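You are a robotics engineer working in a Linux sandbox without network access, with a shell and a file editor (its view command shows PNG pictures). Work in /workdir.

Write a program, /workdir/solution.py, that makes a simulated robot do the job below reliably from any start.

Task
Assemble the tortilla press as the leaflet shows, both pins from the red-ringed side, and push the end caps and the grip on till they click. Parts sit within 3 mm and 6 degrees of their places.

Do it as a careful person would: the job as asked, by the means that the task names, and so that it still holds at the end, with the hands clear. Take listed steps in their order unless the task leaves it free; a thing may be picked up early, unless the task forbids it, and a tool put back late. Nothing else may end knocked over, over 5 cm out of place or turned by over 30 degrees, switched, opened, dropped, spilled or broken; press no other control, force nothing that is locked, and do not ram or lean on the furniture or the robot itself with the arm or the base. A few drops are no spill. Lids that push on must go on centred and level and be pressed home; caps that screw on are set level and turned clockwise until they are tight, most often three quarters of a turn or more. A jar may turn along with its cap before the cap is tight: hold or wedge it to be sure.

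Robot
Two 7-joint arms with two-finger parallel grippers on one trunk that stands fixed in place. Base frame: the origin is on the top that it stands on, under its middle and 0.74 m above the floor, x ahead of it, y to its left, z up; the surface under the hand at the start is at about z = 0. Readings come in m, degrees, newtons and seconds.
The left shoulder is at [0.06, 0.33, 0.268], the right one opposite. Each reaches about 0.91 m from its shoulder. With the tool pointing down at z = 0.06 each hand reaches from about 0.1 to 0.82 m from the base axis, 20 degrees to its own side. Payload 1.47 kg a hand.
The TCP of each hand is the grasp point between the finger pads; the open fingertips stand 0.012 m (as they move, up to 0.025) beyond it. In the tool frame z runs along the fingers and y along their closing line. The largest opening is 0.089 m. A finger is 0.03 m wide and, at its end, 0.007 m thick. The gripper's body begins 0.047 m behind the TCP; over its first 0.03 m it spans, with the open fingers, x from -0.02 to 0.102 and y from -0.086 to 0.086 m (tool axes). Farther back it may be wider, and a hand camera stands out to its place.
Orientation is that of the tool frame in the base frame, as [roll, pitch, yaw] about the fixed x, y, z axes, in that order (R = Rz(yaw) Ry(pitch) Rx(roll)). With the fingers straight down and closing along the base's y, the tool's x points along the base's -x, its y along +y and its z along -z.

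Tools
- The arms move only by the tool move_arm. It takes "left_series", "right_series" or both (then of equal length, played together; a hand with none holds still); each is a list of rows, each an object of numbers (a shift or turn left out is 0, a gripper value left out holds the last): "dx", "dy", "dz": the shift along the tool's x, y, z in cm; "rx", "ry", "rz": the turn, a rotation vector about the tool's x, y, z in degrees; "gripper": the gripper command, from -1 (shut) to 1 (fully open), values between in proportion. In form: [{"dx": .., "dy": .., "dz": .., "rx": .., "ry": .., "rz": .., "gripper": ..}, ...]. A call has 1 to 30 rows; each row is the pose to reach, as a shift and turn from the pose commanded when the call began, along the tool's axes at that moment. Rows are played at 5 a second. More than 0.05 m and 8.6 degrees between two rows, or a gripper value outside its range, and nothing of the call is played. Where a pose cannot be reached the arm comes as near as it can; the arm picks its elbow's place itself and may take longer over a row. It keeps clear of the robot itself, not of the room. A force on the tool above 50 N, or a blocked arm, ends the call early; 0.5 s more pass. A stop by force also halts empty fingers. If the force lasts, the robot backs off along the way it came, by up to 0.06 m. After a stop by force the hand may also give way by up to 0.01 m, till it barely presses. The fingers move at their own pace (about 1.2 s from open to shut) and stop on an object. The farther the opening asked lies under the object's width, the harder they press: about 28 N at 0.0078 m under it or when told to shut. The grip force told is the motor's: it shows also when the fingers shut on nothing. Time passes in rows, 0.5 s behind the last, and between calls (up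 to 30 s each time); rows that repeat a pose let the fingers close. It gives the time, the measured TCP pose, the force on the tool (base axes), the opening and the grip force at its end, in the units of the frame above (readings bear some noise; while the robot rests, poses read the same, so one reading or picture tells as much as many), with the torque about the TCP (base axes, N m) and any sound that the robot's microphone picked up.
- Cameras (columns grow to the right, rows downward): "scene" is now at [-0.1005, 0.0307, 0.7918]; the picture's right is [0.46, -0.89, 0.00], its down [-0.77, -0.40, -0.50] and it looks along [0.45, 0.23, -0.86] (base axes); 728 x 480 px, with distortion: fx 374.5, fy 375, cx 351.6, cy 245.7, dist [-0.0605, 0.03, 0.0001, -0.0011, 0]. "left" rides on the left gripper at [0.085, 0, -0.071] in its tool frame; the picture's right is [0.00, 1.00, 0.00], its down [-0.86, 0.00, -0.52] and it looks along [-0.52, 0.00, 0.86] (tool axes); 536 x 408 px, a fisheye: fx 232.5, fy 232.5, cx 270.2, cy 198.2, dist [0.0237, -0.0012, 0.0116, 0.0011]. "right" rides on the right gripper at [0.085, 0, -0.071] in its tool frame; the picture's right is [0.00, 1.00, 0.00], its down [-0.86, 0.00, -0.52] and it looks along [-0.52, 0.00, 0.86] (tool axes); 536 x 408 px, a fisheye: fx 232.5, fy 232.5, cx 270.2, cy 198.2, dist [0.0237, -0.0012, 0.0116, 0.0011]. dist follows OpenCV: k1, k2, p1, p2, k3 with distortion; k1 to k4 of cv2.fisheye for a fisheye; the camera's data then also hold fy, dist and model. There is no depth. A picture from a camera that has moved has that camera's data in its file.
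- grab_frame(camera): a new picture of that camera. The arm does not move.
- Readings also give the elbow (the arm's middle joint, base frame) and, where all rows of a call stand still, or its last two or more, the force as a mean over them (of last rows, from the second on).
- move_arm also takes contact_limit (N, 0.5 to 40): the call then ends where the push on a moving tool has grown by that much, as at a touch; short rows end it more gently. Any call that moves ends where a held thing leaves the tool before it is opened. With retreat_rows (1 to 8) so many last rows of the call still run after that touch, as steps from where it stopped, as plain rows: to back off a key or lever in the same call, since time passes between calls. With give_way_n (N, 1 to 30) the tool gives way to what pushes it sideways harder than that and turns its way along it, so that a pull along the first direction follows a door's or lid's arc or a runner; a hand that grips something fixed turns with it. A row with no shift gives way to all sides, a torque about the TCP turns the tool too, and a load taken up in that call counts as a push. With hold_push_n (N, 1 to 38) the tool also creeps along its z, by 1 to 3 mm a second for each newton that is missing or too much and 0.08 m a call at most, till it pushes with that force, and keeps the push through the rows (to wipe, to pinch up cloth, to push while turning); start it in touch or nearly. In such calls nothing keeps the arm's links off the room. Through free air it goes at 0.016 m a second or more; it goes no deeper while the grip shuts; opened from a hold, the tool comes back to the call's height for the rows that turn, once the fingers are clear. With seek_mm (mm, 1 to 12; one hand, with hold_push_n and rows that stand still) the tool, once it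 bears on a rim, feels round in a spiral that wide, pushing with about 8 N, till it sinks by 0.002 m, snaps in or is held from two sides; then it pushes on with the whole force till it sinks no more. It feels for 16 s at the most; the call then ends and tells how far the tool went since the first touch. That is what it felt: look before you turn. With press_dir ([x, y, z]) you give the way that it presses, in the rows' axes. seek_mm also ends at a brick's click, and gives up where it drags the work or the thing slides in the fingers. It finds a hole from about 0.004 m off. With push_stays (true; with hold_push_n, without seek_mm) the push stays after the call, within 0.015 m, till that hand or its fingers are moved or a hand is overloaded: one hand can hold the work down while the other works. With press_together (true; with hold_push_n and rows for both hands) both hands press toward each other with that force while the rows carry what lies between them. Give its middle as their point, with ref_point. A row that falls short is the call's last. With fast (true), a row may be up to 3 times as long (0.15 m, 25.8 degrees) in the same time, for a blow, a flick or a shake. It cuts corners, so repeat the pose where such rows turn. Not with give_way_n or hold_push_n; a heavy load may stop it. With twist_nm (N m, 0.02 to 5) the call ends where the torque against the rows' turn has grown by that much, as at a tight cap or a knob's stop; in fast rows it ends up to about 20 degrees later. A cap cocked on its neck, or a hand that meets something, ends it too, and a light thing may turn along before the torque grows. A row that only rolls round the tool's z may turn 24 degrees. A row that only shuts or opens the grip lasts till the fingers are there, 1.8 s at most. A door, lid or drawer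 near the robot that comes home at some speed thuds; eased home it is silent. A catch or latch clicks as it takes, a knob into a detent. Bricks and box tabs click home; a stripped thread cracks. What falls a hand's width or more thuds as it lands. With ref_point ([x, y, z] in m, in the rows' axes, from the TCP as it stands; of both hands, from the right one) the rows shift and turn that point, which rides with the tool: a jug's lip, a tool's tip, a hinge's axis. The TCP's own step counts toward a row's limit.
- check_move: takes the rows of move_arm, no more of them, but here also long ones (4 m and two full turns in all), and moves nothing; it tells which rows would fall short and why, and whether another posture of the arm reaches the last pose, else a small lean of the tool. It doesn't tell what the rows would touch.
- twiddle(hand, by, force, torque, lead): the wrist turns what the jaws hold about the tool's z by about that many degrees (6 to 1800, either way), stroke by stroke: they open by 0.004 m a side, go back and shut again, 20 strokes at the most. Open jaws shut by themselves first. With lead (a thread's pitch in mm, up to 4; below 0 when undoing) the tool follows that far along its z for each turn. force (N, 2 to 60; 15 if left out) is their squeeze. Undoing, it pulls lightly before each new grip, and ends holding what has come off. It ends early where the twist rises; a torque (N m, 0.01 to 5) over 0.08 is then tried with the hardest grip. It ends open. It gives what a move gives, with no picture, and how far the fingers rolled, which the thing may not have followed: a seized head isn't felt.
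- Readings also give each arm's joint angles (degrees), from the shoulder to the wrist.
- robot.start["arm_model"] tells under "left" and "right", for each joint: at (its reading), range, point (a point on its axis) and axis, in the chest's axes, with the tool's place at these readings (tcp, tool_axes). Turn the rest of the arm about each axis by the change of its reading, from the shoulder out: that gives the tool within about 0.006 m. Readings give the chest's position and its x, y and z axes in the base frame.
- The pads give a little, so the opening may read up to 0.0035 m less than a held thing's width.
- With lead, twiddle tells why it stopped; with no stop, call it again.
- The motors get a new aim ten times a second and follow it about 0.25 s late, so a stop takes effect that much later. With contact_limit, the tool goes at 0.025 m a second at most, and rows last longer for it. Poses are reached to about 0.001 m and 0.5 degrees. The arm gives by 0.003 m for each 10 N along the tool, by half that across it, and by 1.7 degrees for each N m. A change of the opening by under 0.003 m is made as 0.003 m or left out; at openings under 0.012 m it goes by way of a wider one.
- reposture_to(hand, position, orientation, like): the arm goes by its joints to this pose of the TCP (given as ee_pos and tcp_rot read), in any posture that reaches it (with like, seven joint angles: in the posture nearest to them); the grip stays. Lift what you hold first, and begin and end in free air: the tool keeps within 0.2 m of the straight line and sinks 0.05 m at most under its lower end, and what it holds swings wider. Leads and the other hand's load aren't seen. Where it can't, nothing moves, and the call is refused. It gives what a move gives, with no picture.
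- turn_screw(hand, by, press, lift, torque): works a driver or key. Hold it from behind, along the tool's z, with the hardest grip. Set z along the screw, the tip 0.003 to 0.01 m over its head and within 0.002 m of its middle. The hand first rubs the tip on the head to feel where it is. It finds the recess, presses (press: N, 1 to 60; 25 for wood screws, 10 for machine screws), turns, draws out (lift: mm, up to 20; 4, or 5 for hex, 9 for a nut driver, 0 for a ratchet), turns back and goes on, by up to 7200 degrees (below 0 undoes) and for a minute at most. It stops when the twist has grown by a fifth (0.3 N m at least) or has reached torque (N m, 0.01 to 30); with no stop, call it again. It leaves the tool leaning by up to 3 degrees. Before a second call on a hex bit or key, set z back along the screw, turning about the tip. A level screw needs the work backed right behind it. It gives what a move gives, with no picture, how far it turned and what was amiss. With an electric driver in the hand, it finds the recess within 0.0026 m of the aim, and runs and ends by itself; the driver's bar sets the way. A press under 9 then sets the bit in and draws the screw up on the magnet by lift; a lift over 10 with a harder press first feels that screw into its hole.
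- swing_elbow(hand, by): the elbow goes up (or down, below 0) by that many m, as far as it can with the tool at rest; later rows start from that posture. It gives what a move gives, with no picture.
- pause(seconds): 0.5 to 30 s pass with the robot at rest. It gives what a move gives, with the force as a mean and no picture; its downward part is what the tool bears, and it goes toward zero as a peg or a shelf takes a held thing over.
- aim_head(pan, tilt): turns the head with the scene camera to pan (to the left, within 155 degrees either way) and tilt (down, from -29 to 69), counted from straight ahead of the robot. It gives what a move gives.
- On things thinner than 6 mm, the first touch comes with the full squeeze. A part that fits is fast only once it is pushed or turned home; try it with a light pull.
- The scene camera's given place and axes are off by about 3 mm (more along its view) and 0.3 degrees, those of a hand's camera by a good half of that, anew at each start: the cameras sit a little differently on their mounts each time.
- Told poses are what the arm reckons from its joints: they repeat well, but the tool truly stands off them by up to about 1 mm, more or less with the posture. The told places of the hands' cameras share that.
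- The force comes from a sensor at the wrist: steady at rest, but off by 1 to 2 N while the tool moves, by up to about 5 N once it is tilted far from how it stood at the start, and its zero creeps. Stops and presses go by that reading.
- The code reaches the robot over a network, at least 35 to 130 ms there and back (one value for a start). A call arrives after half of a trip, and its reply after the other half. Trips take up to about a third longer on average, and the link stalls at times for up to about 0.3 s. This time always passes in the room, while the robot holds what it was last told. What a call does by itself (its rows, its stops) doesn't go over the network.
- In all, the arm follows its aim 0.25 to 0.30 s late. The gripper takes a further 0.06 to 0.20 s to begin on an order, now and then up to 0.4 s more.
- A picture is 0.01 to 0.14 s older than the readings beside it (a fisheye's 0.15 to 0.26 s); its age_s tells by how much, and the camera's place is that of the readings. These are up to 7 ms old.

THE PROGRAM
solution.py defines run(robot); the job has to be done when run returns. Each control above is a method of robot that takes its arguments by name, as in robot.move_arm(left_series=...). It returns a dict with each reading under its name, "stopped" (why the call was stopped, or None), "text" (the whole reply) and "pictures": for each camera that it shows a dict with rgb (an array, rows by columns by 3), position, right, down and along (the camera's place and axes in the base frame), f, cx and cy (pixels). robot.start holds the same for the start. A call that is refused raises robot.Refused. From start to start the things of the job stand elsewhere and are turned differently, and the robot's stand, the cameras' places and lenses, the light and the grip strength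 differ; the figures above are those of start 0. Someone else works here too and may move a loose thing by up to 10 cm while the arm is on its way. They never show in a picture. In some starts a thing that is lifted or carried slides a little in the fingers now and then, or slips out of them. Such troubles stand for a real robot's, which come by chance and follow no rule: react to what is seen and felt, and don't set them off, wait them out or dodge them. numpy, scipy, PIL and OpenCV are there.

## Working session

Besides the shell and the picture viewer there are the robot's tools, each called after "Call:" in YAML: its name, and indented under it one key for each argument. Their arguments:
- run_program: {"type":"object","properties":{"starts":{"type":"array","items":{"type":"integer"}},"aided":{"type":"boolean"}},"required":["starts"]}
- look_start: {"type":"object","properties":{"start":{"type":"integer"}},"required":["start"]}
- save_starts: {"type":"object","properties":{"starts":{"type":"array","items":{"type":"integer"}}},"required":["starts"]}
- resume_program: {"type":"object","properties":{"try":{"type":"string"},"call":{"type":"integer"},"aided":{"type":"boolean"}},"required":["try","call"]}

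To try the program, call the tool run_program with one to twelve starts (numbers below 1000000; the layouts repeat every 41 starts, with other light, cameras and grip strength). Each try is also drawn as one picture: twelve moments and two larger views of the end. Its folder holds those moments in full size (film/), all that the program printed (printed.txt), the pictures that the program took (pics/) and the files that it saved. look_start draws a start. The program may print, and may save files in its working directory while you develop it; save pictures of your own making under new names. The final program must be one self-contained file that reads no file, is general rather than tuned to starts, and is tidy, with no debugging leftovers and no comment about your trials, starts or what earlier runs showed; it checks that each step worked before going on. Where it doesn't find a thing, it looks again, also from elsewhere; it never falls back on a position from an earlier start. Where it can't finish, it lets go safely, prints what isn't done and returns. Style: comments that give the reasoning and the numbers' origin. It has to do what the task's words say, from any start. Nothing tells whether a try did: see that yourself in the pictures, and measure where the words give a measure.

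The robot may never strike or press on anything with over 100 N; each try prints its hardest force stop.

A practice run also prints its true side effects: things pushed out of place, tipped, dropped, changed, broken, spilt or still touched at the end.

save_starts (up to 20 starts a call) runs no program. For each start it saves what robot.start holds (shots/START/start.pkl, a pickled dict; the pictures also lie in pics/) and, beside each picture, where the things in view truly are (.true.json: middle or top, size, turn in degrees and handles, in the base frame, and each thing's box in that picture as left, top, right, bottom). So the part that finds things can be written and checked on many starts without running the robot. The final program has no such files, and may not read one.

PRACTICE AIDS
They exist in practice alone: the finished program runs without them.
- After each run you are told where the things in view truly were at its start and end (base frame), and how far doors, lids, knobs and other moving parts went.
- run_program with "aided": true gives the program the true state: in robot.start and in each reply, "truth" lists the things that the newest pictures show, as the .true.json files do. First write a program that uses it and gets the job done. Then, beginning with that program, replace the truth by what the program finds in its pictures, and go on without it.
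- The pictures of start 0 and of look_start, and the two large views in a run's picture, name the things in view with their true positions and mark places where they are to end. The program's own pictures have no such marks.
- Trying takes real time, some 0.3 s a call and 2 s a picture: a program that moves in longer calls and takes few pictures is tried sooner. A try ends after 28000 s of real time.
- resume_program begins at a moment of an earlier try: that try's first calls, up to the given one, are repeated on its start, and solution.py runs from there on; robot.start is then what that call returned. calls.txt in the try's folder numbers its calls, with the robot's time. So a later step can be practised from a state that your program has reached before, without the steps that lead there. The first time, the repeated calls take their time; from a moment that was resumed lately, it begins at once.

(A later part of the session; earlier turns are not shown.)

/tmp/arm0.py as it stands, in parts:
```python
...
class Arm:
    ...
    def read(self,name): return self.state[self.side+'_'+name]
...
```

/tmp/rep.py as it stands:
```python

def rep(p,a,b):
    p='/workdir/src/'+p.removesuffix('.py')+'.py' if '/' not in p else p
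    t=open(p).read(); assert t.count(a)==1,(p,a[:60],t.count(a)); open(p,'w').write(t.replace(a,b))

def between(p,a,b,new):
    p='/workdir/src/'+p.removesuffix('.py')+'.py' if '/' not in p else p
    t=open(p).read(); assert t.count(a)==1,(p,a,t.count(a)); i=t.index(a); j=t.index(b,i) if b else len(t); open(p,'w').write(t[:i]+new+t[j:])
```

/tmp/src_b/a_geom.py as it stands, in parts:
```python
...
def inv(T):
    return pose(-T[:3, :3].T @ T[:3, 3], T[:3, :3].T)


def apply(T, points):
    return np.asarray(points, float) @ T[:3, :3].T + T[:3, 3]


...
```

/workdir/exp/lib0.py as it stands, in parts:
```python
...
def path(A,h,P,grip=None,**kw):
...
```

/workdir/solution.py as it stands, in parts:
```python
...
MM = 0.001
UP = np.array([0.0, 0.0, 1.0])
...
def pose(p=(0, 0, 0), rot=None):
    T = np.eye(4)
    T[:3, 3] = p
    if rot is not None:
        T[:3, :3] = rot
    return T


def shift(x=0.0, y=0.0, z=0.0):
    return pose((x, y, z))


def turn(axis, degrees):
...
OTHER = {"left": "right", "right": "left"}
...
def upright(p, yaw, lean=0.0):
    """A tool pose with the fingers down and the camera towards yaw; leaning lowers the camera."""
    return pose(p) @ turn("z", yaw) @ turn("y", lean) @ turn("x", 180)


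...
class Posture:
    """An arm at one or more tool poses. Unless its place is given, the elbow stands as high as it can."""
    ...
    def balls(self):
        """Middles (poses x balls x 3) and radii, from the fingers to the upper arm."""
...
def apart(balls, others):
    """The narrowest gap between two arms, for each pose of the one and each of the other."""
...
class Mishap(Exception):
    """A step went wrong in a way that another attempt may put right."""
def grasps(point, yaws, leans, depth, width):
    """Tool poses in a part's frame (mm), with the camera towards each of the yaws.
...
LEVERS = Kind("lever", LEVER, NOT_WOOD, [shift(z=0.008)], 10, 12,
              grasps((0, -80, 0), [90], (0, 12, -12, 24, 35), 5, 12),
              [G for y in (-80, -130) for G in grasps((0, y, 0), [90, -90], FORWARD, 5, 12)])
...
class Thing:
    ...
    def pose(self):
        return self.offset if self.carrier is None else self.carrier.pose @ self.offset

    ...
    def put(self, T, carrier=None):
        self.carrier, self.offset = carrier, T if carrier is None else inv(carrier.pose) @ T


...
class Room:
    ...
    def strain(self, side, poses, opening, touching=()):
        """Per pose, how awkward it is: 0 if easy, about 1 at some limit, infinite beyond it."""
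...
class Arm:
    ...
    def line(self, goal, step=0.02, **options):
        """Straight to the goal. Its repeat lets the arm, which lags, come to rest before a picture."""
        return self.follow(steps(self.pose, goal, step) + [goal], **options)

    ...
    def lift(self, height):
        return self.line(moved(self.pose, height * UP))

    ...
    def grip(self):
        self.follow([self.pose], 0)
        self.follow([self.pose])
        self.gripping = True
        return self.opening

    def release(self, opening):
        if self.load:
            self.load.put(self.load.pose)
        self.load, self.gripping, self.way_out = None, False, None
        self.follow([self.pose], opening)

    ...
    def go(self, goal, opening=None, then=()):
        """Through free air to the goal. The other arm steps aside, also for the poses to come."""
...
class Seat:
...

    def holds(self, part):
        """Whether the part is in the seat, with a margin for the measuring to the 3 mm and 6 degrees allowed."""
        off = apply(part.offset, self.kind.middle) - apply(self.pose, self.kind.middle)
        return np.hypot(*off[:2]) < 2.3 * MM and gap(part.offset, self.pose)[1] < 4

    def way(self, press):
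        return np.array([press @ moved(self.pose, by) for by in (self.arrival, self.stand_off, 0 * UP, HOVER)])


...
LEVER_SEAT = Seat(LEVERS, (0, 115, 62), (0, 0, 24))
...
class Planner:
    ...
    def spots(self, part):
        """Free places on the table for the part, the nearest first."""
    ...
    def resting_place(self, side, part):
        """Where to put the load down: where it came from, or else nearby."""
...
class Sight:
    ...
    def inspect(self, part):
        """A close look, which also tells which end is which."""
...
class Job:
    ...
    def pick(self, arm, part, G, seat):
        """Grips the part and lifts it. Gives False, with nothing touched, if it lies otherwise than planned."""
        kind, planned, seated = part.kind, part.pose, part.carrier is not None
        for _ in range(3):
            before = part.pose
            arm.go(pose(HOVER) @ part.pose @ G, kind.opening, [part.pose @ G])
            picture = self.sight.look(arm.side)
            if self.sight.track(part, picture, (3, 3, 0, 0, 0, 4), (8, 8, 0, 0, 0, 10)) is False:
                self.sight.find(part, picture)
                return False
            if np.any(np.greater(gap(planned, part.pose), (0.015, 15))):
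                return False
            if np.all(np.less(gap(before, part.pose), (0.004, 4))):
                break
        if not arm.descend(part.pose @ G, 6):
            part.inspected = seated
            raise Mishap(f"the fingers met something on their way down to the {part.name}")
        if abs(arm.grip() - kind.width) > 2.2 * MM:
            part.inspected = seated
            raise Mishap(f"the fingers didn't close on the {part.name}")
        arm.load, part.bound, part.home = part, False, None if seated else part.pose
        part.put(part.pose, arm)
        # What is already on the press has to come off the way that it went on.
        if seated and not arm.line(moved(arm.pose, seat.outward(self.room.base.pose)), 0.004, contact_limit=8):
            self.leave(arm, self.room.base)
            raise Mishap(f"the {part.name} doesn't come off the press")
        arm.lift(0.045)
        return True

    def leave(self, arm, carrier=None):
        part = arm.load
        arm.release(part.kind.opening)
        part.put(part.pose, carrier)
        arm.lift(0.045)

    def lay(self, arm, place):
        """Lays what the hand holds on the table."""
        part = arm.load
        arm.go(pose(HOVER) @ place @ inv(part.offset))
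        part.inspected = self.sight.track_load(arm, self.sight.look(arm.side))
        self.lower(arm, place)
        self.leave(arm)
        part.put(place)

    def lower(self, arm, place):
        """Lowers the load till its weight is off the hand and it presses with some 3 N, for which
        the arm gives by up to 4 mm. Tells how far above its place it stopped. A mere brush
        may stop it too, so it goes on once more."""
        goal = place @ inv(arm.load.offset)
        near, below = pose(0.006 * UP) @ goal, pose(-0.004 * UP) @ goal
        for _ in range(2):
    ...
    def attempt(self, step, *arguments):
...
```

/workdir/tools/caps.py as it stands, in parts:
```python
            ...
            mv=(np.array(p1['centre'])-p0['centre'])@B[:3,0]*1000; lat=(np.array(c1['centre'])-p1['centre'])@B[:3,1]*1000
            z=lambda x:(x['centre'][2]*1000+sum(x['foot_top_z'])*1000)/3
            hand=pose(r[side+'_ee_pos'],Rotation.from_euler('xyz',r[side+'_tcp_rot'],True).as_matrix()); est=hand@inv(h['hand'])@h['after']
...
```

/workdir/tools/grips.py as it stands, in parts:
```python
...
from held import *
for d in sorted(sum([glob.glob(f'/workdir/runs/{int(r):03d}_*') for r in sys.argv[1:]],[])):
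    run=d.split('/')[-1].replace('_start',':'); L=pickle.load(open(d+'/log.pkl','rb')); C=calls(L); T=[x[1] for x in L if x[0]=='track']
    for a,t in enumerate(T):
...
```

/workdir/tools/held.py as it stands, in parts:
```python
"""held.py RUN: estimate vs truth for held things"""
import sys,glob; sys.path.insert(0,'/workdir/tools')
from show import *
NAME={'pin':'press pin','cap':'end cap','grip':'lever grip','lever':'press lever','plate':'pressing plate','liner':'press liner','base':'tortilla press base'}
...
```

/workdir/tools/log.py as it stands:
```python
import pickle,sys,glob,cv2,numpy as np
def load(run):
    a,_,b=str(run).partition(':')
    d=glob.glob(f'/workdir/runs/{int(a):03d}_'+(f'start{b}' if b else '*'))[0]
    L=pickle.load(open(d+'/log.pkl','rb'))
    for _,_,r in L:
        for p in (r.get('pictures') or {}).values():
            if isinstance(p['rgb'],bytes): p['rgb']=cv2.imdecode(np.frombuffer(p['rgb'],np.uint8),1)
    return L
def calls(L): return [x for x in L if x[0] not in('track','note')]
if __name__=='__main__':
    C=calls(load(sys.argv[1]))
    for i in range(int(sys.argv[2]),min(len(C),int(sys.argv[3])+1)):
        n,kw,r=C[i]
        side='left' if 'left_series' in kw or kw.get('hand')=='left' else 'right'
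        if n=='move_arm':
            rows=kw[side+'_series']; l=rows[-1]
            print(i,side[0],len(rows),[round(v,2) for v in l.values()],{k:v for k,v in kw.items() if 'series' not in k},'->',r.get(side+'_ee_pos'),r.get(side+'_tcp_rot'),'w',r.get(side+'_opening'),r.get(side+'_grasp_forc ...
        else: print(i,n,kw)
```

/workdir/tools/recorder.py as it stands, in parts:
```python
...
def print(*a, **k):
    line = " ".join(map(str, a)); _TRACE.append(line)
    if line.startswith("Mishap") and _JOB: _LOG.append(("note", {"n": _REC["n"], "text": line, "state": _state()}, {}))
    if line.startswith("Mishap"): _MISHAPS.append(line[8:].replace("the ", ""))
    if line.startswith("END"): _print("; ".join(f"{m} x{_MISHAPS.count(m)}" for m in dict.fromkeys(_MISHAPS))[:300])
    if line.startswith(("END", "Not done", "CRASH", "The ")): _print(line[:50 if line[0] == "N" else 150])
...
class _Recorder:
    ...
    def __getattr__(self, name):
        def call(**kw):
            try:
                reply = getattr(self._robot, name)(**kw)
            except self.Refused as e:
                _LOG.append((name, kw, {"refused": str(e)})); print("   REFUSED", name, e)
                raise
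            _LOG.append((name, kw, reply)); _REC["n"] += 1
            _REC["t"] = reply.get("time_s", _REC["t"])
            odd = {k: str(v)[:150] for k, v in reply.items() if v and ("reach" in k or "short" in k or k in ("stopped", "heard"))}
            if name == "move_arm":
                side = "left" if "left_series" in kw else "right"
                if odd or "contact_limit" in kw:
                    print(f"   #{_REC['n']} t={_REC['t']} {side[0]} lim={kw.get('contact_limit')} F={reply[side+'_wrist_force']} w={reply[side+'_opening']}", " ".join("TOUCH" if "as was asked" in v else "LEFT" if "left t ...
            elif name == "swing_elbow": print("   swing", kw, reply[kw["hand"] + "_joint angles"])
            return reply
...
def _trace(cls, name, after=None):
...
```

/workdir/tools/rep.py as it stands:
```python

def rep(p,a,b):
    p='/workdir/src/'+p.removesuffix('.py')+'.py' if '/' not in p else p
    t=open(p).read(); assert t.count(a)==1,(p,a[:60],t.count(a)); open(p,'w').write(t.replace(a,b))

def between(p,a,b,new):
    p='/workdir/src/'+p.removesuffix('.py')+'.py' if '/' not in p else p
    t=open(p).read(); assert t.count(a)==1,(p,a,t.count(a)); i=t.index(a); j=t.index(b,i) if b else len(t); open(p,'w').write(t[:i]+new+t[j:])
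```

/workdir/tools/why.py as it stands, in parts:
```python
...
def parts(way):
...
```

```bash
cd /workdir && export OMP_NUM_THREADS=1 OPENBLAS_NUM_THREADS=1; cat > tools/slips.py <<'E'
"""Where slipped parts landed."""
import sys; sys.path.insert(0,'/workdir/tools')
from held import *
def things(r):
    t=r.get('truth'); return (t.get('things') if isinstance(t,dict) else t) or []
for d in sorted(sum([glob.glob(f'/workdir/runs/{int(r):03d}_*') for r in sys.argv[1:]],[])):
    if 'slipped' not in open(d+'/trace.txt').read(): continue
    run=d.split('/')[-1].replace('_start',':'); L=pickle.load(open(d+'/log.pkl','rb')); C=calls(L)
    for x in L:
        if x[0]=='note' and 'slipped' in x[1]['text']:
            n=x[1]['n']; name=x[1]['text'].split()[2]; kw=C[n][1]; side='left' if 'left_series' in kw else 'right'; r=C[n][2]
            g=max(k for k in range(n) if C[k][0]=='move_arm' and side+'_series' in C[k][1] and C[k][1][side+'_series'][-1].get('gripper')==-1)
            after=[t for k in range(n,min(n+12,len(C))) for t in things(C[k][2]) if t['name']==NAME[name]]
            B=[t for t in x[1]['state']['things'] if t[0]=='base'][0][1]
            print(run,n,name,'calls after grip',n-g,'dt %.1f'%(r['time_s']-C[g][2]['time_s']),'hand',r[side+'_ee_pos'],'from grip',np.round(1000*np.subtract(r[side+'_ee_pos'],C[g][2][side+'_ee_pos'])),after and (after[-1]['centre'],after[-1]['tilt'],after[-1]['foot_top_z'],'to base',np.round(apply(inv(B),after[-1]['centre'])*1000)))
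E
python3 tools/slips.py 16 17 18 19 20 21
```

```text
017:0 34 plate calls after grip 2 dt 2.2 hand [0.3928, 0.4553, 0.0775] from grip [-0.  0. 44.] ([0.391, 0.466, 0.057], 0, [0.044, 0.07], 'to base', array([-214.,   40.,   56.]))
017:2 31 plate calls after grip 2 dt 2.2 hand [0.4457, 0.0708, 0.0764] from grip [-1.  0. 43.] ([0.432, 0.074, 0.013], 0, [0.0, 0.026], 'to base', array([-241.,   61.,   12.]))
017:4 22 liner calls after grip 10 dt 17.1 hand [0.2824, 0.0681, 0.0869] from grip [79. 28. 57.] ([0.341, 0.021, 0.011], 0, [0.0, 0.022], 'to base', array([215.,  60.,  11.]))
017:4 71 liner calls after grip 3 dt 4.8 hand [0.2823, 0.0726, 0.0849] from grip [ 1. 20. 55.] ([0.227, 0.008, 0.011], 0, [0.0, 0.022], 'to base', array([223., -55.,  11.]))
019:13 39 plate calls after grip 2 dt 2.1 hand [0.284, 0.4784, 0.0799] from grip [-0.  1. 44.] ([0.268, 0.479, 0.013], 0, [0.0, 0.026], 'to base', array([-243.,   13.,   12.]))
019:4 160 lever calls after grip 4 dt 5.7 hand [0.411, 0.4543, 0.0861] from grip [  47. -149.   58.] ([0.373, 0.542, 0.006], 90, [0.0, 0.012], 'to base', array([-278.,  287.,    5.]))
020:19 198 lever calls after grip 4 dt 6.6 hand [0.3765, 0.3673, 0.0946] from grip [ -28. -229.   66.] ([0.327, 0.438, 0.008], 90, [0.0, 0.016], 'to base', array([-188.,  143.,    8.]))
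020:21 22 liner calls after grip 2 dt 2.2 hand [0.4696, -0.3226, 0.075] from grip [ 1. -0. 45.] ([0.53, -0.263, 0.011], 0, [0.0, 0.022], 'to base', array([191.,  26.,  11.]))
020:21 148 lever calls after grip 6 dt 14.6 hand [0.3095, 0.1067, 0.0906] from grip [ 114. -108.   60.] ([0.243, 0.15, 0.006], 90, [0.0, 0.012], 'to base', array([-301.,  127.,    5.]))
020:24 175 lever calls after grip 3 dt 4.5 hand [0.3676, 0.4193, 0.0855] from grip [ -12. -200.   57.] ([0.302, 0.493, 0.008], 90, [0.0, 0.016], 'to base', array([-399.,  -57.,    8.]))
020:24 190 lever calls after grip 3 dt 3.6 hand [0.4018, 0.3756, 0.086] from grip [  67. -117.   58.] ([0.346, 0.432, 0.008], 90, [0.0, 0.016], 'to base', array([-340.,  -10.,    8.]))
020:27 202 lever calls after grip 3 dt 5.2 hand [0.44, 0.1403, 0.1052] from grip [-137. -294.   77.] ([0.458, 0.208, 0.008], 90, [0.0, 0.016], 'to base', array([-123.,    9.,    8.]))
021:34 41 plate calls after grip 2 dt 2.1 hand [0.1583, 0.1136, 0.077] from grip [-1. -1. 44.] ([0.373, -0.155, 0.098], 0, [0.085, 0.112], 'to base', array([ -0., -20.,  97.]))
021:38 32 plate calls after grip 2 dt 2.0 hand [0.2679, 0.4794, 0.0778] from grip [-1. -0. 45.] ([0.318, 0.247, 0.097], 0, [0.084, 0.111], 'to base', array([ -1., -21.,  97.]))
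```

```bash
cd /workdir && export OMP_NUM_THREADS=1 OPENBLAS_NUM_THREADS=1; python3 tools/log.py 20:21 171 175 | cut -c1-200; python3 - <<'E'
exec(open('/workdir/tools/rep.py').read())
rep('i_plan','''    def holds(self, part):
        """All the ways to lift''','''    def handover(self, side, part):
        """A free spot over which the other hand can take the lever by its other flanks, both hands leaning
        by 45 degrees. Gives the two tool poses and the lever's pose as the other hand has it."""
        G, other, opening = inv(part.offset), OTHER[side], part.kind.opening
        # The fingers are 30 mm wide; they keep 25 mm apart on the bar.
        y = apply(G, 0.02 * UP)[1] / MM
        takes = grasps((0, y - 55 if y > -100 else y + 55, 0), [90, -90], [0], 5, 12)
        for places in self.spots(part):
            ways = []
            for roll, H in itertools.product((45, -45), takes):
                held, taken = (pose(0.1 * UP) @ places @ turn("y", angle) for angle in (-roll, roll))
                costs = self.room.strain(side, held @ G, opening) + self.room.strain(
                    other, [taken @ H, taken @ H @ shift(z=-0.05)], opening).max(0)
                ways += [(cost, A @ G, B @ H, B) for cost, A, B in zip(costs, held, taken) if cost < 0.5]
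            for _, giving, taking, T in sorted(ways, key=lambda way: way[0]):
                if apart(Posture(side, giving, opening).balls(), Posture(other, taking, opening).balls()) > 0.01:
                    return giving, taking, T
        raise Mishap("the hands can't meet to turn the lever")

    def holds(self, part):
        """All the ways to lift''')
rep('k_job','''        if abs(arm.grip() - kind.width) > 2.2 * MM:
            part.inspected = seated
''','''        width = arm.grip()
        # The lever's bar is 11.4 mm wide and 15 mm high, so the jaws tell if it has fallen on its side.
        on_side = kind is LEVERS and abs(width - 15.6 * MM) < 1.4 * MM
        if abs(width - kind.width) > 2.2 * MM and not on_side:
            part.inspected = seated
''')
rep('k_job','''        arm.lift(0.045)
        return True
''','''        arm.lift(0.045)
        if on_side:
            self.roll_over(arm)
        return not on_side

    def roll_over(self, arm):
        """No hand can turn the lever by a right angle close to the table. So it is passed to the other
        hand, which lays it down upright."""
        lever, taker = arm.load, arm.other
        lever.put(lever.pose @ shift(z=-2.3 * MM), arm)
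        giving, taking, T = self.planner.handover(arm.side, lever)
        arm.go(giving)
        taker.go(taking @ shift(z=-0.05), LEVERS.opening + 6 * MM)
        if not taker.line(taking, 0.005, contact_limit=6) or abs(taker.grip() - LEVERS.width) > 2.2 * MM:
            taker.release(LEVERS.opening + 6 * MM)
            taker.line(taking @ shift(z=-0.05))
            raise Mishap("the other hand didn't get hold of the lever")
        arm.release(LEVERS.opening + 6 * MM)
        taker.load, lever.home = lever, None
        lever.put(T, taker)
        arm.line(giving @ shift(z=-0.05))
        self.lay(taker, self.planner.resting_place(taker.side, lever))
        lever.inspected = False
''')
E
cat >> tools/recorder.py <<'E'


if "_TEST" in globals(): _TEST()
E
cat > tools/build.py <<'E'
import glob,sys,os
s=''.join(open(f).read() for f in sorted(glob.glob('/workdir/src/*.py')))
if 'final' not in sys.argv:
    for a in sys.argv[1:]: s+=open(f'/workdir/tools/test_{a}.py').read()
    s+=open('/workdir/tools/recorder.py').read()
open('/workdir/solution.py','w').write(s); compile(s,'solution.py','exec'); print(len(s.splitlines()),'lines')
E
cat > tools/test_roll.py <<'E'


def _TEST():
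    def assemble(self):
        lever = self.room.parts[2]
        self.attempt(self.sight.survey)
        self.sight.inspect(lever)
        _, side, G = self.planner.holds(lever)[0]
        self.pick(self.arms[side], lever, G, LEVER_SEAT)
        lever.put(lever.pose @ shift(z=2.3 * MM), self.arms[side])
        global LEVERS
        LEVERS.width = 0.015
        self.roll_over(self.arms[side])
        LEVERS.width = 0.012
        print("ON ITS SIDE NOW")
        self.attempt(self.fetch, lever, LEVER_SEAT)
        self.attempt(self.recover, True)
    Job.assemble = assemble
    _trace(Job, "roll_over")
E
python3 tools/build.py roll
```

```text
171 grab_frame {'camera': 'left'}
172 l 12 [0.02, 0.06, 5.0, -0.29, -0.06, 0.52] {'contact_limit': 6} -> [0.2748, 0.1672, 0.0279] [179.8, 0.3, 33.7] w 0.0255 0.1 F [-0.2, -0.3, 0.1] 299.8   
173 l 1 [0.0, 0.0, 0.0, 0.0, 0.0, 0.0, -1.0] {} -> [0.2747, 0.1673, 0.0278] [179.8, 0.3, 33.4] w 0.0159 24.5 F [-0.6, -0.3, 0.3] 301.2   
174 l 1 [0.0, 0.0, 0.0, 0.0, 0.0, 0.0] {} -> [0.2748, 0.1673, 0.0278] [179.8, 0.3, 33.4] w 0.0159 25.3 F [-0.7, 0.1, 1.0] 302.1   
175 aim_head {'pan': -0.18959608543195083, 'tilt': 55}
2161 lines
```

Call:
run_program:
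  starts: [4,21,30,38]
  aided: true

```text
start 4: the program ran to its end; ended at 33 s after 13 calls; force stops 0; side effects: press lever is still touched; picture: runs/022_start4/film.png
truly, at the start (base frame, m): tortilla press base middle [0.269, 0.233, 0.036], turned -88.0 degrees; press liner middle [0.289, 0.04, 0.011], turned -180.0 degrees; pressing plate middle [0.235, 0.46, 0.013], turned -79.0 degrees; press lever middle [0.331, 0.606, 0.008], turned -95.0 degrees; press pin middle [0.326, -0.155, 0.02], turned 3.0 degrees; press pin middle [0.384, -0.152, 0.02], turned -177.0 degrees; lever grip middle [0.292, 0.709, 0.011], turned -107.0 degrees; end cap middle [0.294, -0.083, 0.01], turned -111.0 degrees; end cap middle [0.23, -0.15, 0.01], turned -91.0 degrees; leaflet middle [0.555, 0.183, 0.133], turned -88.0 degrees; pin rest middle [0.355, -0.147, 0.011], turned -87.0 degrees
truly, at the end (base frame, m): tortilla press base middle [0.269, 0.233, 0.036], turned -88.0 degrees; press liner middle [0.289, 0.04, 0.011], turned -180.0 degrees; pressing plate middle [0.235, 0.46, 0.013], turned -79.0 degrees; press lever middle [0.413, 0.628, 0.008], turned -96.0 degrees; press pin middle [0.326, -0.155, 0.02], turned 3.0 degrees; press pin middle [0.384, -0.152, 0.02], turned -177.0 degrees; lever grip middle [0.292, 0.709, 0.011], turned -107.0 degrees; end cap middle [0.294, -0.083, 0.01], turned -111.0 degrees; end cap middle [0.23, -0.15, 0.01], turned -91.0 degrees; leaflet middle [0.555, 0.183, 0.133], turned -88.0 degrees; pin rest middle [0.355, -0.147, 0.011], turned -87.0 degrees
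CRASH <run_path>.Mishap: the fingers met something on their way down to the lever

END calls=13 t=33.0 cpu=13

start 21: the program ran to its end; ended at 229 s after 108 calls; force stops 0; side effects: none; picture: runs/022_start21/film.png
truly, at the start (base frame, m): tortilla press base middle [0.373, -0.151, 0.036], turned -43.0 degrees; press liner middle [0.529, -0.263, 0.011], turned -135.0 degrees; pressing plate middle [0.249, 0.041, 0.013], turned 47.0 degrees; press lever middle [0.169, 0.19, 0.008], turned -50.0 degrees; press pin middle [0.682, -0.343, 0.02], turned 42.0 degrees; press pin middle [0.725, -0.303, 0.02], turned -137.0 degrees; lever grip middle [0.032, 0.156, 0.011], turned -15.0 degrees; end cap middle [0.384, -0.387, 0.01], turned -76.0 degrees; end cap middle [0.528, -0.485, 0.01], turned -32.0 degrees; leaflet middle [0.64, -0.007, 0.133], turned -49.0 degrees; pin rest middle [0.699, -0.318, 0.011], turned -47.0 degrees
truly, at the end (base frame, m): tortilla press base middle [0.373, -0.151, 0.036], turned -43.0 degrees; press liner middle [0.529, -0.263, 0.011], turned -135.0 degrees; pressing plate middle [0.249, 0.041, 0.013], turned 47.0 degrees; press lever middle [0.351, 0.201, 0.008], turned 90.0 degrees; press pin middle [0.682, -0.343, 0.02], turned 42.0 degrees; press pin middle [0.725, -0.303, 0.02], turned -137.0 degrees; lever grip middle [0.032, 0.156, 0.011], turned -15.0 degrees; end cap middle [0.384, -0.387, 0.01], turned -76.0 degrees; leaflet middle [0.64, -0.007, 0.133], turned -49.0 degrees
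truly, parts that move: stove front left knob turns from 180 (shut) to 0 (open) degrees: 180 at the start, 180 to 180 on the way, 180 at the end

END calls=108 t=229.1 cpu=29

start 30: the program ran to its end; ended at 273 s after 153 calls; force stops 0; side effects: press lever is still touched; picture: runs/022_start30/film.png
truly, at the start (base frame, m): tortilla press base middle [0.372, -0.207, 0.036], turned -44.0 degrees; press liner middle [0.508, -0.353, 0.011], turned -129.0 degrees; pressing plate middle [0.201, -0.076, 0.013], turned -47.0 degrees; press lever middle [0.123, 0.023, 0.008], turned -43.0 degrees; press pin middle [0.744, -0.375, 0.02], turned 81.0 degrees; press pin middle [0.753, -0.317, 0.02], turned -99.0 degrees; lever grip middle [0.109, 0.176, 0.011], turned -46.0 degrees; end cap middle [0.46, -0.534, 0.01], turned -50.0 degrees; end cap middle [0.503, -0.586, 0.01], turned -14.0 degrees; leaflet middle [0.491, 0.05, 0.133], turned -51.0 degrees
truly, at the end (base frame, m): tortilla press base middle [0.372, -0.207, 0.036], turned -44.0 degrees; press liner middle [0.508, -0.353, 0.011], turned -129.0 degrees; pressing plate middle [0.201, -0.076, 0.013], turned -47.0 degrees; press lever middle [0.306, -0.387, 0.051], turned 129.0 degrees; press pin middle [0.744, -0.375, 0.02], turned 81.0 degrees; press pin middle [0.753, -0.317, 0.02], turned -99.0 degrees; lever grip middle [0.109, 0.176, 0.011], turned -46.0 degrees; leaflet middle [0.491, 0.05, 0.133], turned -51.0 degrees
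truly, parts that move: stove front left knob turns from 180 (shut) to 0 (open) degrees: 180 at the start, 180 to 180 on the way, 180 at the end
CRASH <run_path>.Mishap: the hands can't meet to turn the lever
hands can't meet to turn lever x8
END calls=153 t=272.9 cpu=37

start 38: the program ran to its end; ended at 44 s after 18 calls; force stops 0; side effects: none; picture: runs/022_start38/film.png
truly, at the start (base frame, m): tortilla press base middle [0.34, 0.246, 0.036], turned -92.0 degrees; press liner middle [0.282, 0.043, 0.011], turned -179.0 degrees; pressing plate middle [0.256, 0.479, 0.013], turned -92.0 degrees; press lever middle [0.219, 0.593, 0.008], turned -90.0 degrees; press pin middle [0.386, -0.146, 0.02], turned 37.0 degrees; press pin middle [0.433, -0.11, 0.02], turned -142.0 degrees; lever grip middle [0.225, 0.674, 0.011], turned -117.0 degrees; end cap middle [0.115, 0.05, 0.01], turned -78.0 degrees; end cap middle [0.29, -0.145, 0.01], turned -114.0 degrees; leaflet middle [0.584, 0.25, 0.133], turned -90.0 degrees; pin rest middle [0.405, -0.123, 0.011], turned -53.0 degrees
truly, at the end (base frame, m): tortilla press base middle [0.34, 0.246, 0.036], turned -92.0 degrees; press liner middle [0.282, 0.043, 0.011], turned -179.0 degrees; pressing plate middle [0.164, 0.456, 0.013], turned -95.0 degrees; press lever middle [0.305, 0.555, 0.009], turned 21.0 degrees; press pin middle [0.386, -0.146, 0.02], turned 37.0 degrees; press pin middle [0.433, -0.11, 0.02], turned -142.0 degrees; lever grip middle [0.225, 0.674, 0.011], turned -117.0 degrees; end cap middle [0.115, 0.05, 0.01], turned -78.0 degrees; end cap middle [0.29, -0.145, 0.01], turned -114.0 degrees; leaflet middle [0.584, 0.25, 0.133], turned -90.0 degrees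; pin rest middle [0.405, -0.123, 0.011], turned -53.0 degrees
CRASH <run_path>.Mishap: the lever slipped out of the fingers

END calls=18 t=43.7 cpu=13
```

```bash
cd /workdir; ls; ls runs | tail -20; wc -l src/*; cat tools/build.py; cat tools/test_roll.py
```

```text
exp
layouts.txt
pics
runs
shots
solution.py
src
start0
tools
020_start25
020_start26
020_start27
020_start28
021_start29
021_start30
021_start31
021_start32
021_start33
021_start34
021_start35
021_start36
021_start37
021_start38
021_start39
021_start40
022_start21
022_start30
022_start38
022_start4
   110 src/a_geom.py
   116 src/b_solids.py
    53 src/c_parts.py
   194 src/d_camera.py
   111 src/e_search.py
   115 src/f_body.py
   177 src/g_room.py
   224 src/h_arm.py
   222 src/i_plan.py
   308 src/j_sight.py
   392 src/k_job.py
  2022 total
import glob,sys,os
s=''.join(open(f).read() for f in sorted(glob.glob('/workdir/src/*.py')))
if 'final' not in sys.argv:
    for a in sys.argv[1:]: s+=open(f'/workdir/tools/test_{a}.py').read()
    s+=open('/workdir/tools/recorder.py').read()
open('/workdir/solution.py','w').write(s); compile(s,'solution.py','exec'); print(len(s.splitlines()),'lines')


def _TEST():
    def assemble(self):
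        lever = self.room.parts[2]
        self.attempt(self.sight.survey)
        self.sight.inspect(lever)
        _, side, G = self.planner.holds(lever)[0]
        self.pick(self.arms[side], lever, G, LEVER_SEAT)
        lever.put(lever.pose @ shift(z=2.3 * MM), self.arms[side])
        global LEVERS
        LEVERS.width = 0.015
        self.roll_over(self.arms[side])
        LEVERS.width = 0.012
        print("ON ITS SIDE NOW")
        self.attempt(self.fetch, lever, LEVER_SEAT)
        self.attempt(self.recover, True)
    Job.assemble = assemble
    _trace(Job, "roll_over")
```

```bash
cd /workdir; cat src/k_job.py
```

```text
# ----------------------------------------------------------------------------
# The job
# ----------------------------------------------------------------------------

class Job:
    def __init__(self, robot):
        self.link, self.room = Link(robot), Room()
        self.arms = {side: Arm(self.link, self.room, side) for side in SHOULDER}
        for side, arm in self.arms.items():
            arm.other = self.arms[OTHER[side]]
        self.sight, self.planner = Sight(self.link, self.room, self.arms), Planner(self.room)

    def pick(self, arm, part, G, seat):
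        """Grips the part and lifts it. Gives False, with nothing touched, if it lies otherwise than planned."""
        kind, planned, seated = part.kind, part.pose, part.carrier is not None
        for _ in range(3):
            before = part.pose
            arm.go(pose(HOVER) @ part.pose @ G, kind.opening, [part.pose @ G])
            picture = self.sight.look(arm.side)
            if self.sight.track(part, picture, (3, 3, 0, 0, 0, 4), (8, 8, 0, 0, 0, 10)) is False:
                self.sight.find(part, picture)
                return False
            if np.any(np.greater(gap(planned, part.pose), (0.015, 15))):
                return False
            if np.all(np.less(gap(before, part.pose), (0.004, 4))):
                break
        if not arm.descend(part.pose @ G, 6):
            part.inspected = seated
            raise Mishap(f"the fingers met something on their way down to the {part.name}")
        width = arm.grip()
        # The lever's bar is 11.4 mm wide and 15 mm high, so the jaws tell if it has fallen on its side.
        on_side = kind is LEVERS and abs(width - 15.6 * MM) < 1.4 * MM
        if abs(width - kind.width) > 2.2 * MM and not on_side:
            part.inspected = seated
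            raise Mishap(f"the fingers didn't close on the {part.name}")
        arm.load, part.bound, part.home = part, False, None if seated else part.pose
        part.put(part.pose, arm)
        # What is already on the press has to come off the way that it went on.
        if seated and not arm.line(moved(arm.pose, seat.outward(self.room.base.pose)), 0.004, contact_limit=8):
            self.leave(arm, self.room.base)
            raise Mishap(f"the {part.name} doesn't come off the press")
        arm.lift(0.045)
        if on_side:
            self.roll_over(arm)
        return not on_side

    def roll_over(self, arm):
        """No hand can turn the lever by a right angle close to the table. So it is passed to the other
        hand, which lays it down upright."""
        lever, taker = arm.load, arm.other
        lever.put(lever.pose @ shift(z=-2.3 * MM), arm)
        giving, taking, T = self.planner.handover(arm.side, lever)
        arm.go(giving)
        taker.go(taking @ shift(z=-0.05), LEVERS.opening + 6 * MM)
        if not taker.line(taking, 0.005, contact_limit=6) or abs(taker.grip() - LEVERS.width) > 2.2 * MM:
            taker.release(LEVERS.opening + 6 * MM)
            taker.line(taking @ shift(z=-0.05))
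            raise Mishap("the other hand didn't get hold of the lever")
        arm.release(LEVERS.opening + 6 * MM)
        taker.load, lever.home = lever, None
        lever.put(T, taker)
        arm.line(giving @ shift(z=-0.05))
        self.lay(taker, self.planner.resting_place(taker.side, lever))
        lever.inspected = False

    def leave(self, arm, carrier=None):
        part = arm.load
        arm.release(part.kind.opening)
        part.put(part.pose, carrier)
        arm.lift(0.045)

    def lay(self, arm, place):
        """Lays what the hand holds on the table."""
        part = arm.load
        arm.go(pose(HOVER) @ place @ inv(part.offset))
        part.inspected = self.sight.track_load(arm, self.sight.look(arm.side))
        self.lower(arm, place)
        self.leave(arm)
        part.put(place)

    def lower(self, arm, place):
        """Lowers the load till its weight is off the hand and it presses with some 3 N, for which
        the arm gives by up to 4 mm. Tells how far above its place it stopped. A mere brush
        may stop it too, so it goes on once more."""
        goal = place @ inv(arm.load.offset)
        near, below = pose(0.006 * UP) @ goal, pose(-0.004 * UP) @ goal
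        for _ in range(2):
            arm.follow(steps(arm.pose, near, 0.005) + steps(near, below, 0.002),
                       contact_limit=7 if arm.load.kind is PLATES else 4)
            height = arm.load.pose[2, 3] - place[2, 3]
            if height < 0.003:
                break
        return height

    def fetch(self, part, seat):
        """Gets the part into a hand that can bring it to its seat."""
        self.inspect_base()
        if isinstance(part.carrier, Arm):
            if part.bound:
                return part.carrier
            self.recover(lay_down=True)
        for _ in range(6):
            if not part.inspected:
                self.sight.inspect(part)
            ways, holds = self.planner.direct(part, seat), self.planner.holds(part)
            if not ways or ways[0][0] > 2:
                aside = self.planner.lay_aside(part, seat, holds[:8]) if holds else None
                if aside and (not ways or aside[0] + (3 if part.kind is PINS else 1) < ways[0][0]):
                    _, side, G, place = aside
                    if self.pick(self.arms[side], part, G, seat):
                        self.lay(self.arms[side], place)
                    continue
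            if not ways:
                part.inspected = part.carrier is not None
                raise Mishap(f"no hand can take the {part.name} to its place")
            _, side, G = ways[0]
            if self.pick(self.arms[side], part, G, seat):
                part.bound = True
                return self.arms[side]
        raise Mishap(f"the {part.name} couldn't be taken up")

    def inspect_base(self):
        """After a search, the base's place is only roughly known. A disc in the hand would hide it."""
        if not self.room.base.inspected:
            self.recover(lay_down=any(part.carrier in self.arms.values() for part in self.room.parts[:2]))
            self.sight.inspect(self.room.base)

    def measure_base(self, picture):
        if self.sight.track_base(picture) is False:
            self.sight.find(self.room.base, picture)
            raise Mishap("the base wasn't where it had been")

    def present(self, arm, seat):
        way = seat.way(self.room.base.pose) @ inv(arm.load.offset)
        arm.go(way[0], then=way[1:])
        self.align(arm, seat)

    def align(self, arm, seat):
        """Brings the load to the stand-off before its seat. Load and press are measured in the same
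        picture, so that the errors of the arm and the camera's place cancel."""
        part, lever = arm.load, self.room.parts[2]
        for _ in range(4):
            picture = self.sight.look(arm.side)
            if not self.sight.track_load(arm, picture):
                raise Mishap(f"the {part.name} doesn't sit in the fingers as it should")
            self.measure_base(picture)
            press = self.room.base.pose
            if part.kind is GRIPS:
                # The lever has play on its pin, so the grip is lined up with the lever itself.
                lever.offset = flat(*lever.offset[:2, 3], yaw_of(lever.offset), LEVER_SEAT.pose[2, 3])
                self.sight.track(lever, picture, (0.5, 0.5, 0, 0, 0, 0.7), (1, 1, 0, 0, 0, 3))
                press = lever.pose @ inv(LEVER_SEAT.pose)
            goal = seat.way(press)[1] @ inv(part.offset)
            distance, angle = gap(arm.pose, goal)
            if not arm.descend(goal, 5):
                raise Mishap(f"the {part.name} met something before its place")
            if distance < 0.003 and angle < 2:
                break

    def let_go(self, arm, seat):
        """Leaves the load on the press and looks from above whether it stays in its seat."""
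        part, base = arm.load, self.room.base
        self.leave(arm, base)
        part.put(base.pose @ seat.pose, base)
        picture = self.sight.look(arm.side)
        self.measure_base(picture)
        if not self.sight.track(part, picture, (1.5, 1.5, 0.5, 0, 0, 1), (6, 6, 1, 0, 0, 5)):
            self.sight.find(part, picture)
            raise Mishap(f"the {part.name} didn't stay on the press")
        if not seat.holds(part):
            raise Mishap(f"the {part.name} isn't quite in its place")

    def lay_in(self, part, seat):
        """Liner, plate and lever are lowered into their seats. If a lug or an eye lands on an ear,
        it is tried 2 mm (1 degree about the dish's middle) to either side."""
        base, aim = self.room.base, seat
        arm = self.fetch(part, seat)
        self.present(arm, seat)
        for turned in (1, -1, None):
            arm.way_out = arm.pose
            if self.lower(arm, base.pose @ aim.pose) < 0.003:
                return self.let_go(arm, seat)
            arm.draw_back()
            if turned:
                aim = seat.at(turn("z", turned) @ seat.pose)
                self.align(arm, aim)
        raise Mishap(f"the {part.name} stopped above its seat")

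    def slide(self, arm, seat, force, beyond):
        """Pushes the load along its axis to its seat. Tells by how much it stopped short."""
        place = self.room.base.pose @ seat.pose
        inward = -unit(seat.outward(self.room.base.pose))
        if arm.way_out is None:
            arm.way_out = arm.pose
        arm.line(moved(place, beyond * inward) @ inv(arm.load.offset), 0.004, contact_limit=force)
        return (place - arm.measured @ arm.load.offset)[:3, 3] @ inward

    def insert_pin(self, pin, k):
        """A pin slides in loosely; 5 N is less than moves the press. The camera looks down on its tip and
        tells its height least well, so a tip that meets the ear is tried higher and lower."""
        hinged, seat = self.room.parts[1 + k], PIN_SEATS[k]
        if pin.carrier is not self.room.base and not SEATS[1 + k].holds(hinged):
            self.recover(lay_down=True)
            self.lay_in(hinged, SEATS[1 + k])
        arm, aim, blocked = self.fetch(pin, seat), seat, 0
        self.present(arm, seat)
        for tipped in (2.5, -2.5, 5, 8, None):
            short = self.slide(arm, aim, 5, 0.001)
            if short < 0.003:
                return self.let_go(arm, seat)
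            arm.draw_back()
            # 35 to 55 mm short, the tip is through the ear, and it is the hinged part that is in its way.
            blocked += 0.035 < short < 0.055
            if blocked == 2:
                self.recover(lay_down=True)
                self.lay_in(hinged, SEATS[1 + k])
                break
            if tipped:
                aim = seat.at(seat.pose @ turn("y", tipped))
                self.align(arm, aim)
        raise Mishap("the pin didn't go through")

    def track_pin(self, pin, k, picture):
        """In its ears, a pin can only have slid along them."""
        guesses = ((self.room.base.pose @ PIN_SEATS[k].pose @ shift(out * MM), 8, 0.1) for out in range(0, 25, 5))
        return self.sight.track(pin, picture, (2, 0.5, 0.3, 0, 0, 0.5), (6, 0.5, 0.3, 0, 0, 2), guesses=guesses)

    def put_cap(self, pin, cap, k):
        """The cap goes on up to its catch and then takes the loose pin along for the last 2 mm. If the pin
        has gone farther, the cap isn't on and would fall off; it is then tried higher and lower."""
        seat = CAP_SEATS[k]
        for raised in (0, 0.8, -0.8):
            if not PIN_SEATS[k].holds(pin):
                self.recover(lay_down=True)
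                self.insert_pin(pin, k)
            arm, aim = self.fetch(cap, seat), seat.at(shift(z=raised * MM) @ seat.pose)
            self.present(arm, aim)
            short = self.slide(arm, aim, 5, 0)
            seen = self.track_pin(pin, k, self.sight.look(arm.side))
            if seen and short + (pin.offset - PIN_SEATS[k].pose)[0, 3] < 0.006:
                return self.let_go(arm, seat)
            arm.draw_back()
            self.track_pin(pin, k, self.sight.look(arm.side))
        raise Mishap("the cap didn't go onto the pin")

    def click_cap(self, pin, cap, tools):
        """The cap's catch takes more force than would push the press away, so one hand squeezes
        the pin's head and the cap together."""
        base = self.room.base
        self.inspect_base()
        cost, side, G = min(((cost + 0.5 * gap(arm.pose, base.pose @ G)[0], side, G) for side, arm in self.arms.items()
                             for cost, G in zip(self.planner.working(side, tools, OPEN), tools)), key=lambda way: way[0])
        if not np.isfinite(cost):
            raise Mishap("no hand reaches the pin and its cap")
        arm = self.arms[side]
        arm.go(pose(0.7 * HOVER) @ base.pose @ G, OPEN, [base.pose @ G])
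        picture = self.sight.look(side)
        self.measure_base(picture)
        for part in (pin, cap):
            self.sight.track(part, picture, (1.5, 0.5, 0.3, 0, 0, 0.5), (6, 0.5, 0.3, 0, 0, 2))
        head, end = pin.offset[0, 3] + PIN.high[0], cap.offset[0, 3] + CAP.low[0]
        if not arm.descend(base.pose @ shift((head + end) / 2) @ G, 4):
            raise Mishap("the jaws didn't go over the pin and its cap")
        self.link.heard = ""
        length = arm.grip()
        # The pair may have play between the ears; it is left with the pin's head against its ear.
        arm.line(base.pose @ shift(-0.001) @ G, 0.002)
        arm.release(OPEN)
        arm.lift(0.05)
        # Clicked together they measure 81.3 mm in the jaws, loose 2 mm more.
        if "snap" not in self.link.heard and not 0.0795 < length < 0.0822:
            raise Mishap("the cap didn't click")

    def push_grip(self, grip):
        """The grip clicks at 16 N and the press slides at 9 N, so the other hand holds it by an ear."""
        base, lever, seat = self.room.base, self.room.parts[2], GRIP_SEAT
        arm = self.fetch(grip, seat)
        holder = arm.other
        costs = self.planner.holding(arm.side, base.pose @ seat.pose @ inv(grip.offset))[0]
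        if not np.isfinite(costs.min()):
            raise Mishap("the other hand can't hold the press")
        G = HOLDS[costs.argmin()]
        self.present(arm, seat)
        holder.go(pose(HOVER) @ base.pose @ G, HOLD_OPENING)
        self.measure_base(self.sight.look(holder.side))
        if not holder.descend(base.pose @ G, 6):
            raise Mishap("the fingers met something on their way down to the ear")
        holder.grip()
        # The spigot's taper catches the grip from 2 mm off; if it doesn't, the grip is tried all round that.
        for across, up in ((0, 0), (0, 2.5), (0, -2.5), (2.5, 1), (-2.5, 1), (0, 5)):
            aim = seat.at(shift(across * MM, 0, up * MM) @ seat.pose)
            self.align(arm, aim)
            if self.slide(arm, aim.at(lever.offset @ inv(LEVER_SEAT.pose) @ aim.pose), 8, -0.045) < 0.05:
                break
            arm.draw_back()
        else:
            raise Mishap("the grip didn't go onto the lever")
        if self.slide(arm, seat, 10, -0.006) > 0.012:
            raise Mishap("the grip sticks on the lever")
        # Both arms give by some 0.5 mm for each newton, so the hand aims well beyond the seat.
        self.link.heard = ""
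        for beyond in (0.012, 0.016, 0.020, 0.025):
            self.slide(arm, seat, 28, beyond)
            if "snap" in self.link.heard or arm.push > 27:
                break
        arm.ease()
        if "snap" not in self.link.heard:
            raise Mishap("the grip didn't click")
        arm.release(grip.kind.opening)
        grip.put(base.pose @ seat.pose, base)
        holder.release(HOLD_OPENING)
        holder.lift(0.06)
        arm.lift(0.06)

    def make_reachable(self):
        """Draws the press to where the arms get at both its hinges and at the lever's end."""
        for thing in [self.room.base] + self.room.parts:
            if not thing.inspected:
                self.sight.inspect(thing)
        for _ in range(3):
            way = self.planner.work_place()
            if way is None:
                return
            side, G, places = way
            arm, base = self.arms[side], self.room.base
            arm.go(pose(1.5 * HOVER) @ base.pose @ G, TOW_OPENING, np.array(places[::3]) @ G)
            self.measure_base(self.sight.look(side))
            goal = base.pose @ G
            if not arm.descend(goal, 6):
                raise Mishap("the fingers met something on their way down to the base")
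            arm.grip()
            arm.follow([goal @ inv(G) @ inv(places[0]) @ T @ G for T in places[1:] + places[-1:]])
            place = arm.measured @ inv(G)
            base.put(flat(*place[:2, 3], yaw_of(place)))
            arm.release(TOW_OPENING)
            arm.lift(0.075)
            base.inspected = False
            picture = self.sight.view(apply(base.pose, BASE.hull), UP, 0.14) or self.sight.look(side)
            base.inspected = bool(self.sight.track_base(picture))
            self.inspect_base()
            self.sight.track(self.room.parts[1], picture, (1.5, 1.5, 0, 0, 0, 1), (6, 6, 0, 0, 0, 3))

    def recover(self, lay_down):
        """Gets both hands out of the work. A load stays in its hand, unless it is to be gripped anew."""
        for arm in sorted(self.arms.values(), key=lambda arm: arm.load is None):
            if arm.load is None and (arm.gripping or arm.opening < 0.02):
                arm.release(max(arm.opening + 14 * MM, 0.035))
            elif arm.load and not arm.draw_back():
                self.leave(arm, self.room.base)
            if arm.pose[2, 3] < 0.11:
                arm.lift(0.12 - arm.pose[2, 3])
        for arm in self.arms.values():
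            if arm.load and lay_down:
                self.lay(arm, self.planner.resting_place(arm.side, arm.load))

    def attempt(self, step, *arguments):
        for count in range(8):
            try:
                if count:
                    self.recover(lay_down=count % 2 == 0)
                return step(*arguments)
            except Mishap as mishap:
                print("Mishap:", mishap)
                trouble = mishap
        raise trouble

    def assemble(self):
        liner, plate, lever, grip, *small = self.room.parts
        tasks = [("find the parts", self.sight.survey), ("lay in the liner", self.lay_in, liner, LINER_SEAT),
                 ("lay on the plate", self.lay_in, plate, PLATE_SEAT), ("place the press", self.make_reachable)]
        for k, hinge in enumerate(("plate", "lever")):
            pin, cap = small[k], small[2 + k]
            tasks += [("lay in the lever", self.lay_in, lever, LEVER_SEAT)] * k
            tasks += [(f"pin the {hinge}", self.insert_pin, pin, k),
                      (f"cap the {hinge}'s pin", self.put_cap, pin, cap, k),
                      (f"click the {hinge}'s cap", self.click_cap, pin, cap, SQUEEZES[k])]
        tasks += [("push on the grip", self.push_grip, grip)]
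        for k, (_, *step) in enumerate(tasks):
            try:
                self.attempt(*step)
            except Mishap:
                print("Not done:", ", ".join(task[0] for task in tasks[k:]))
                with contextlib.suppress(Mishap):
                    self.attempt(self.recover, True)
                return
        print("Done: the press is assembled.")


def run(robot):
    Job(robot).assemble()
```

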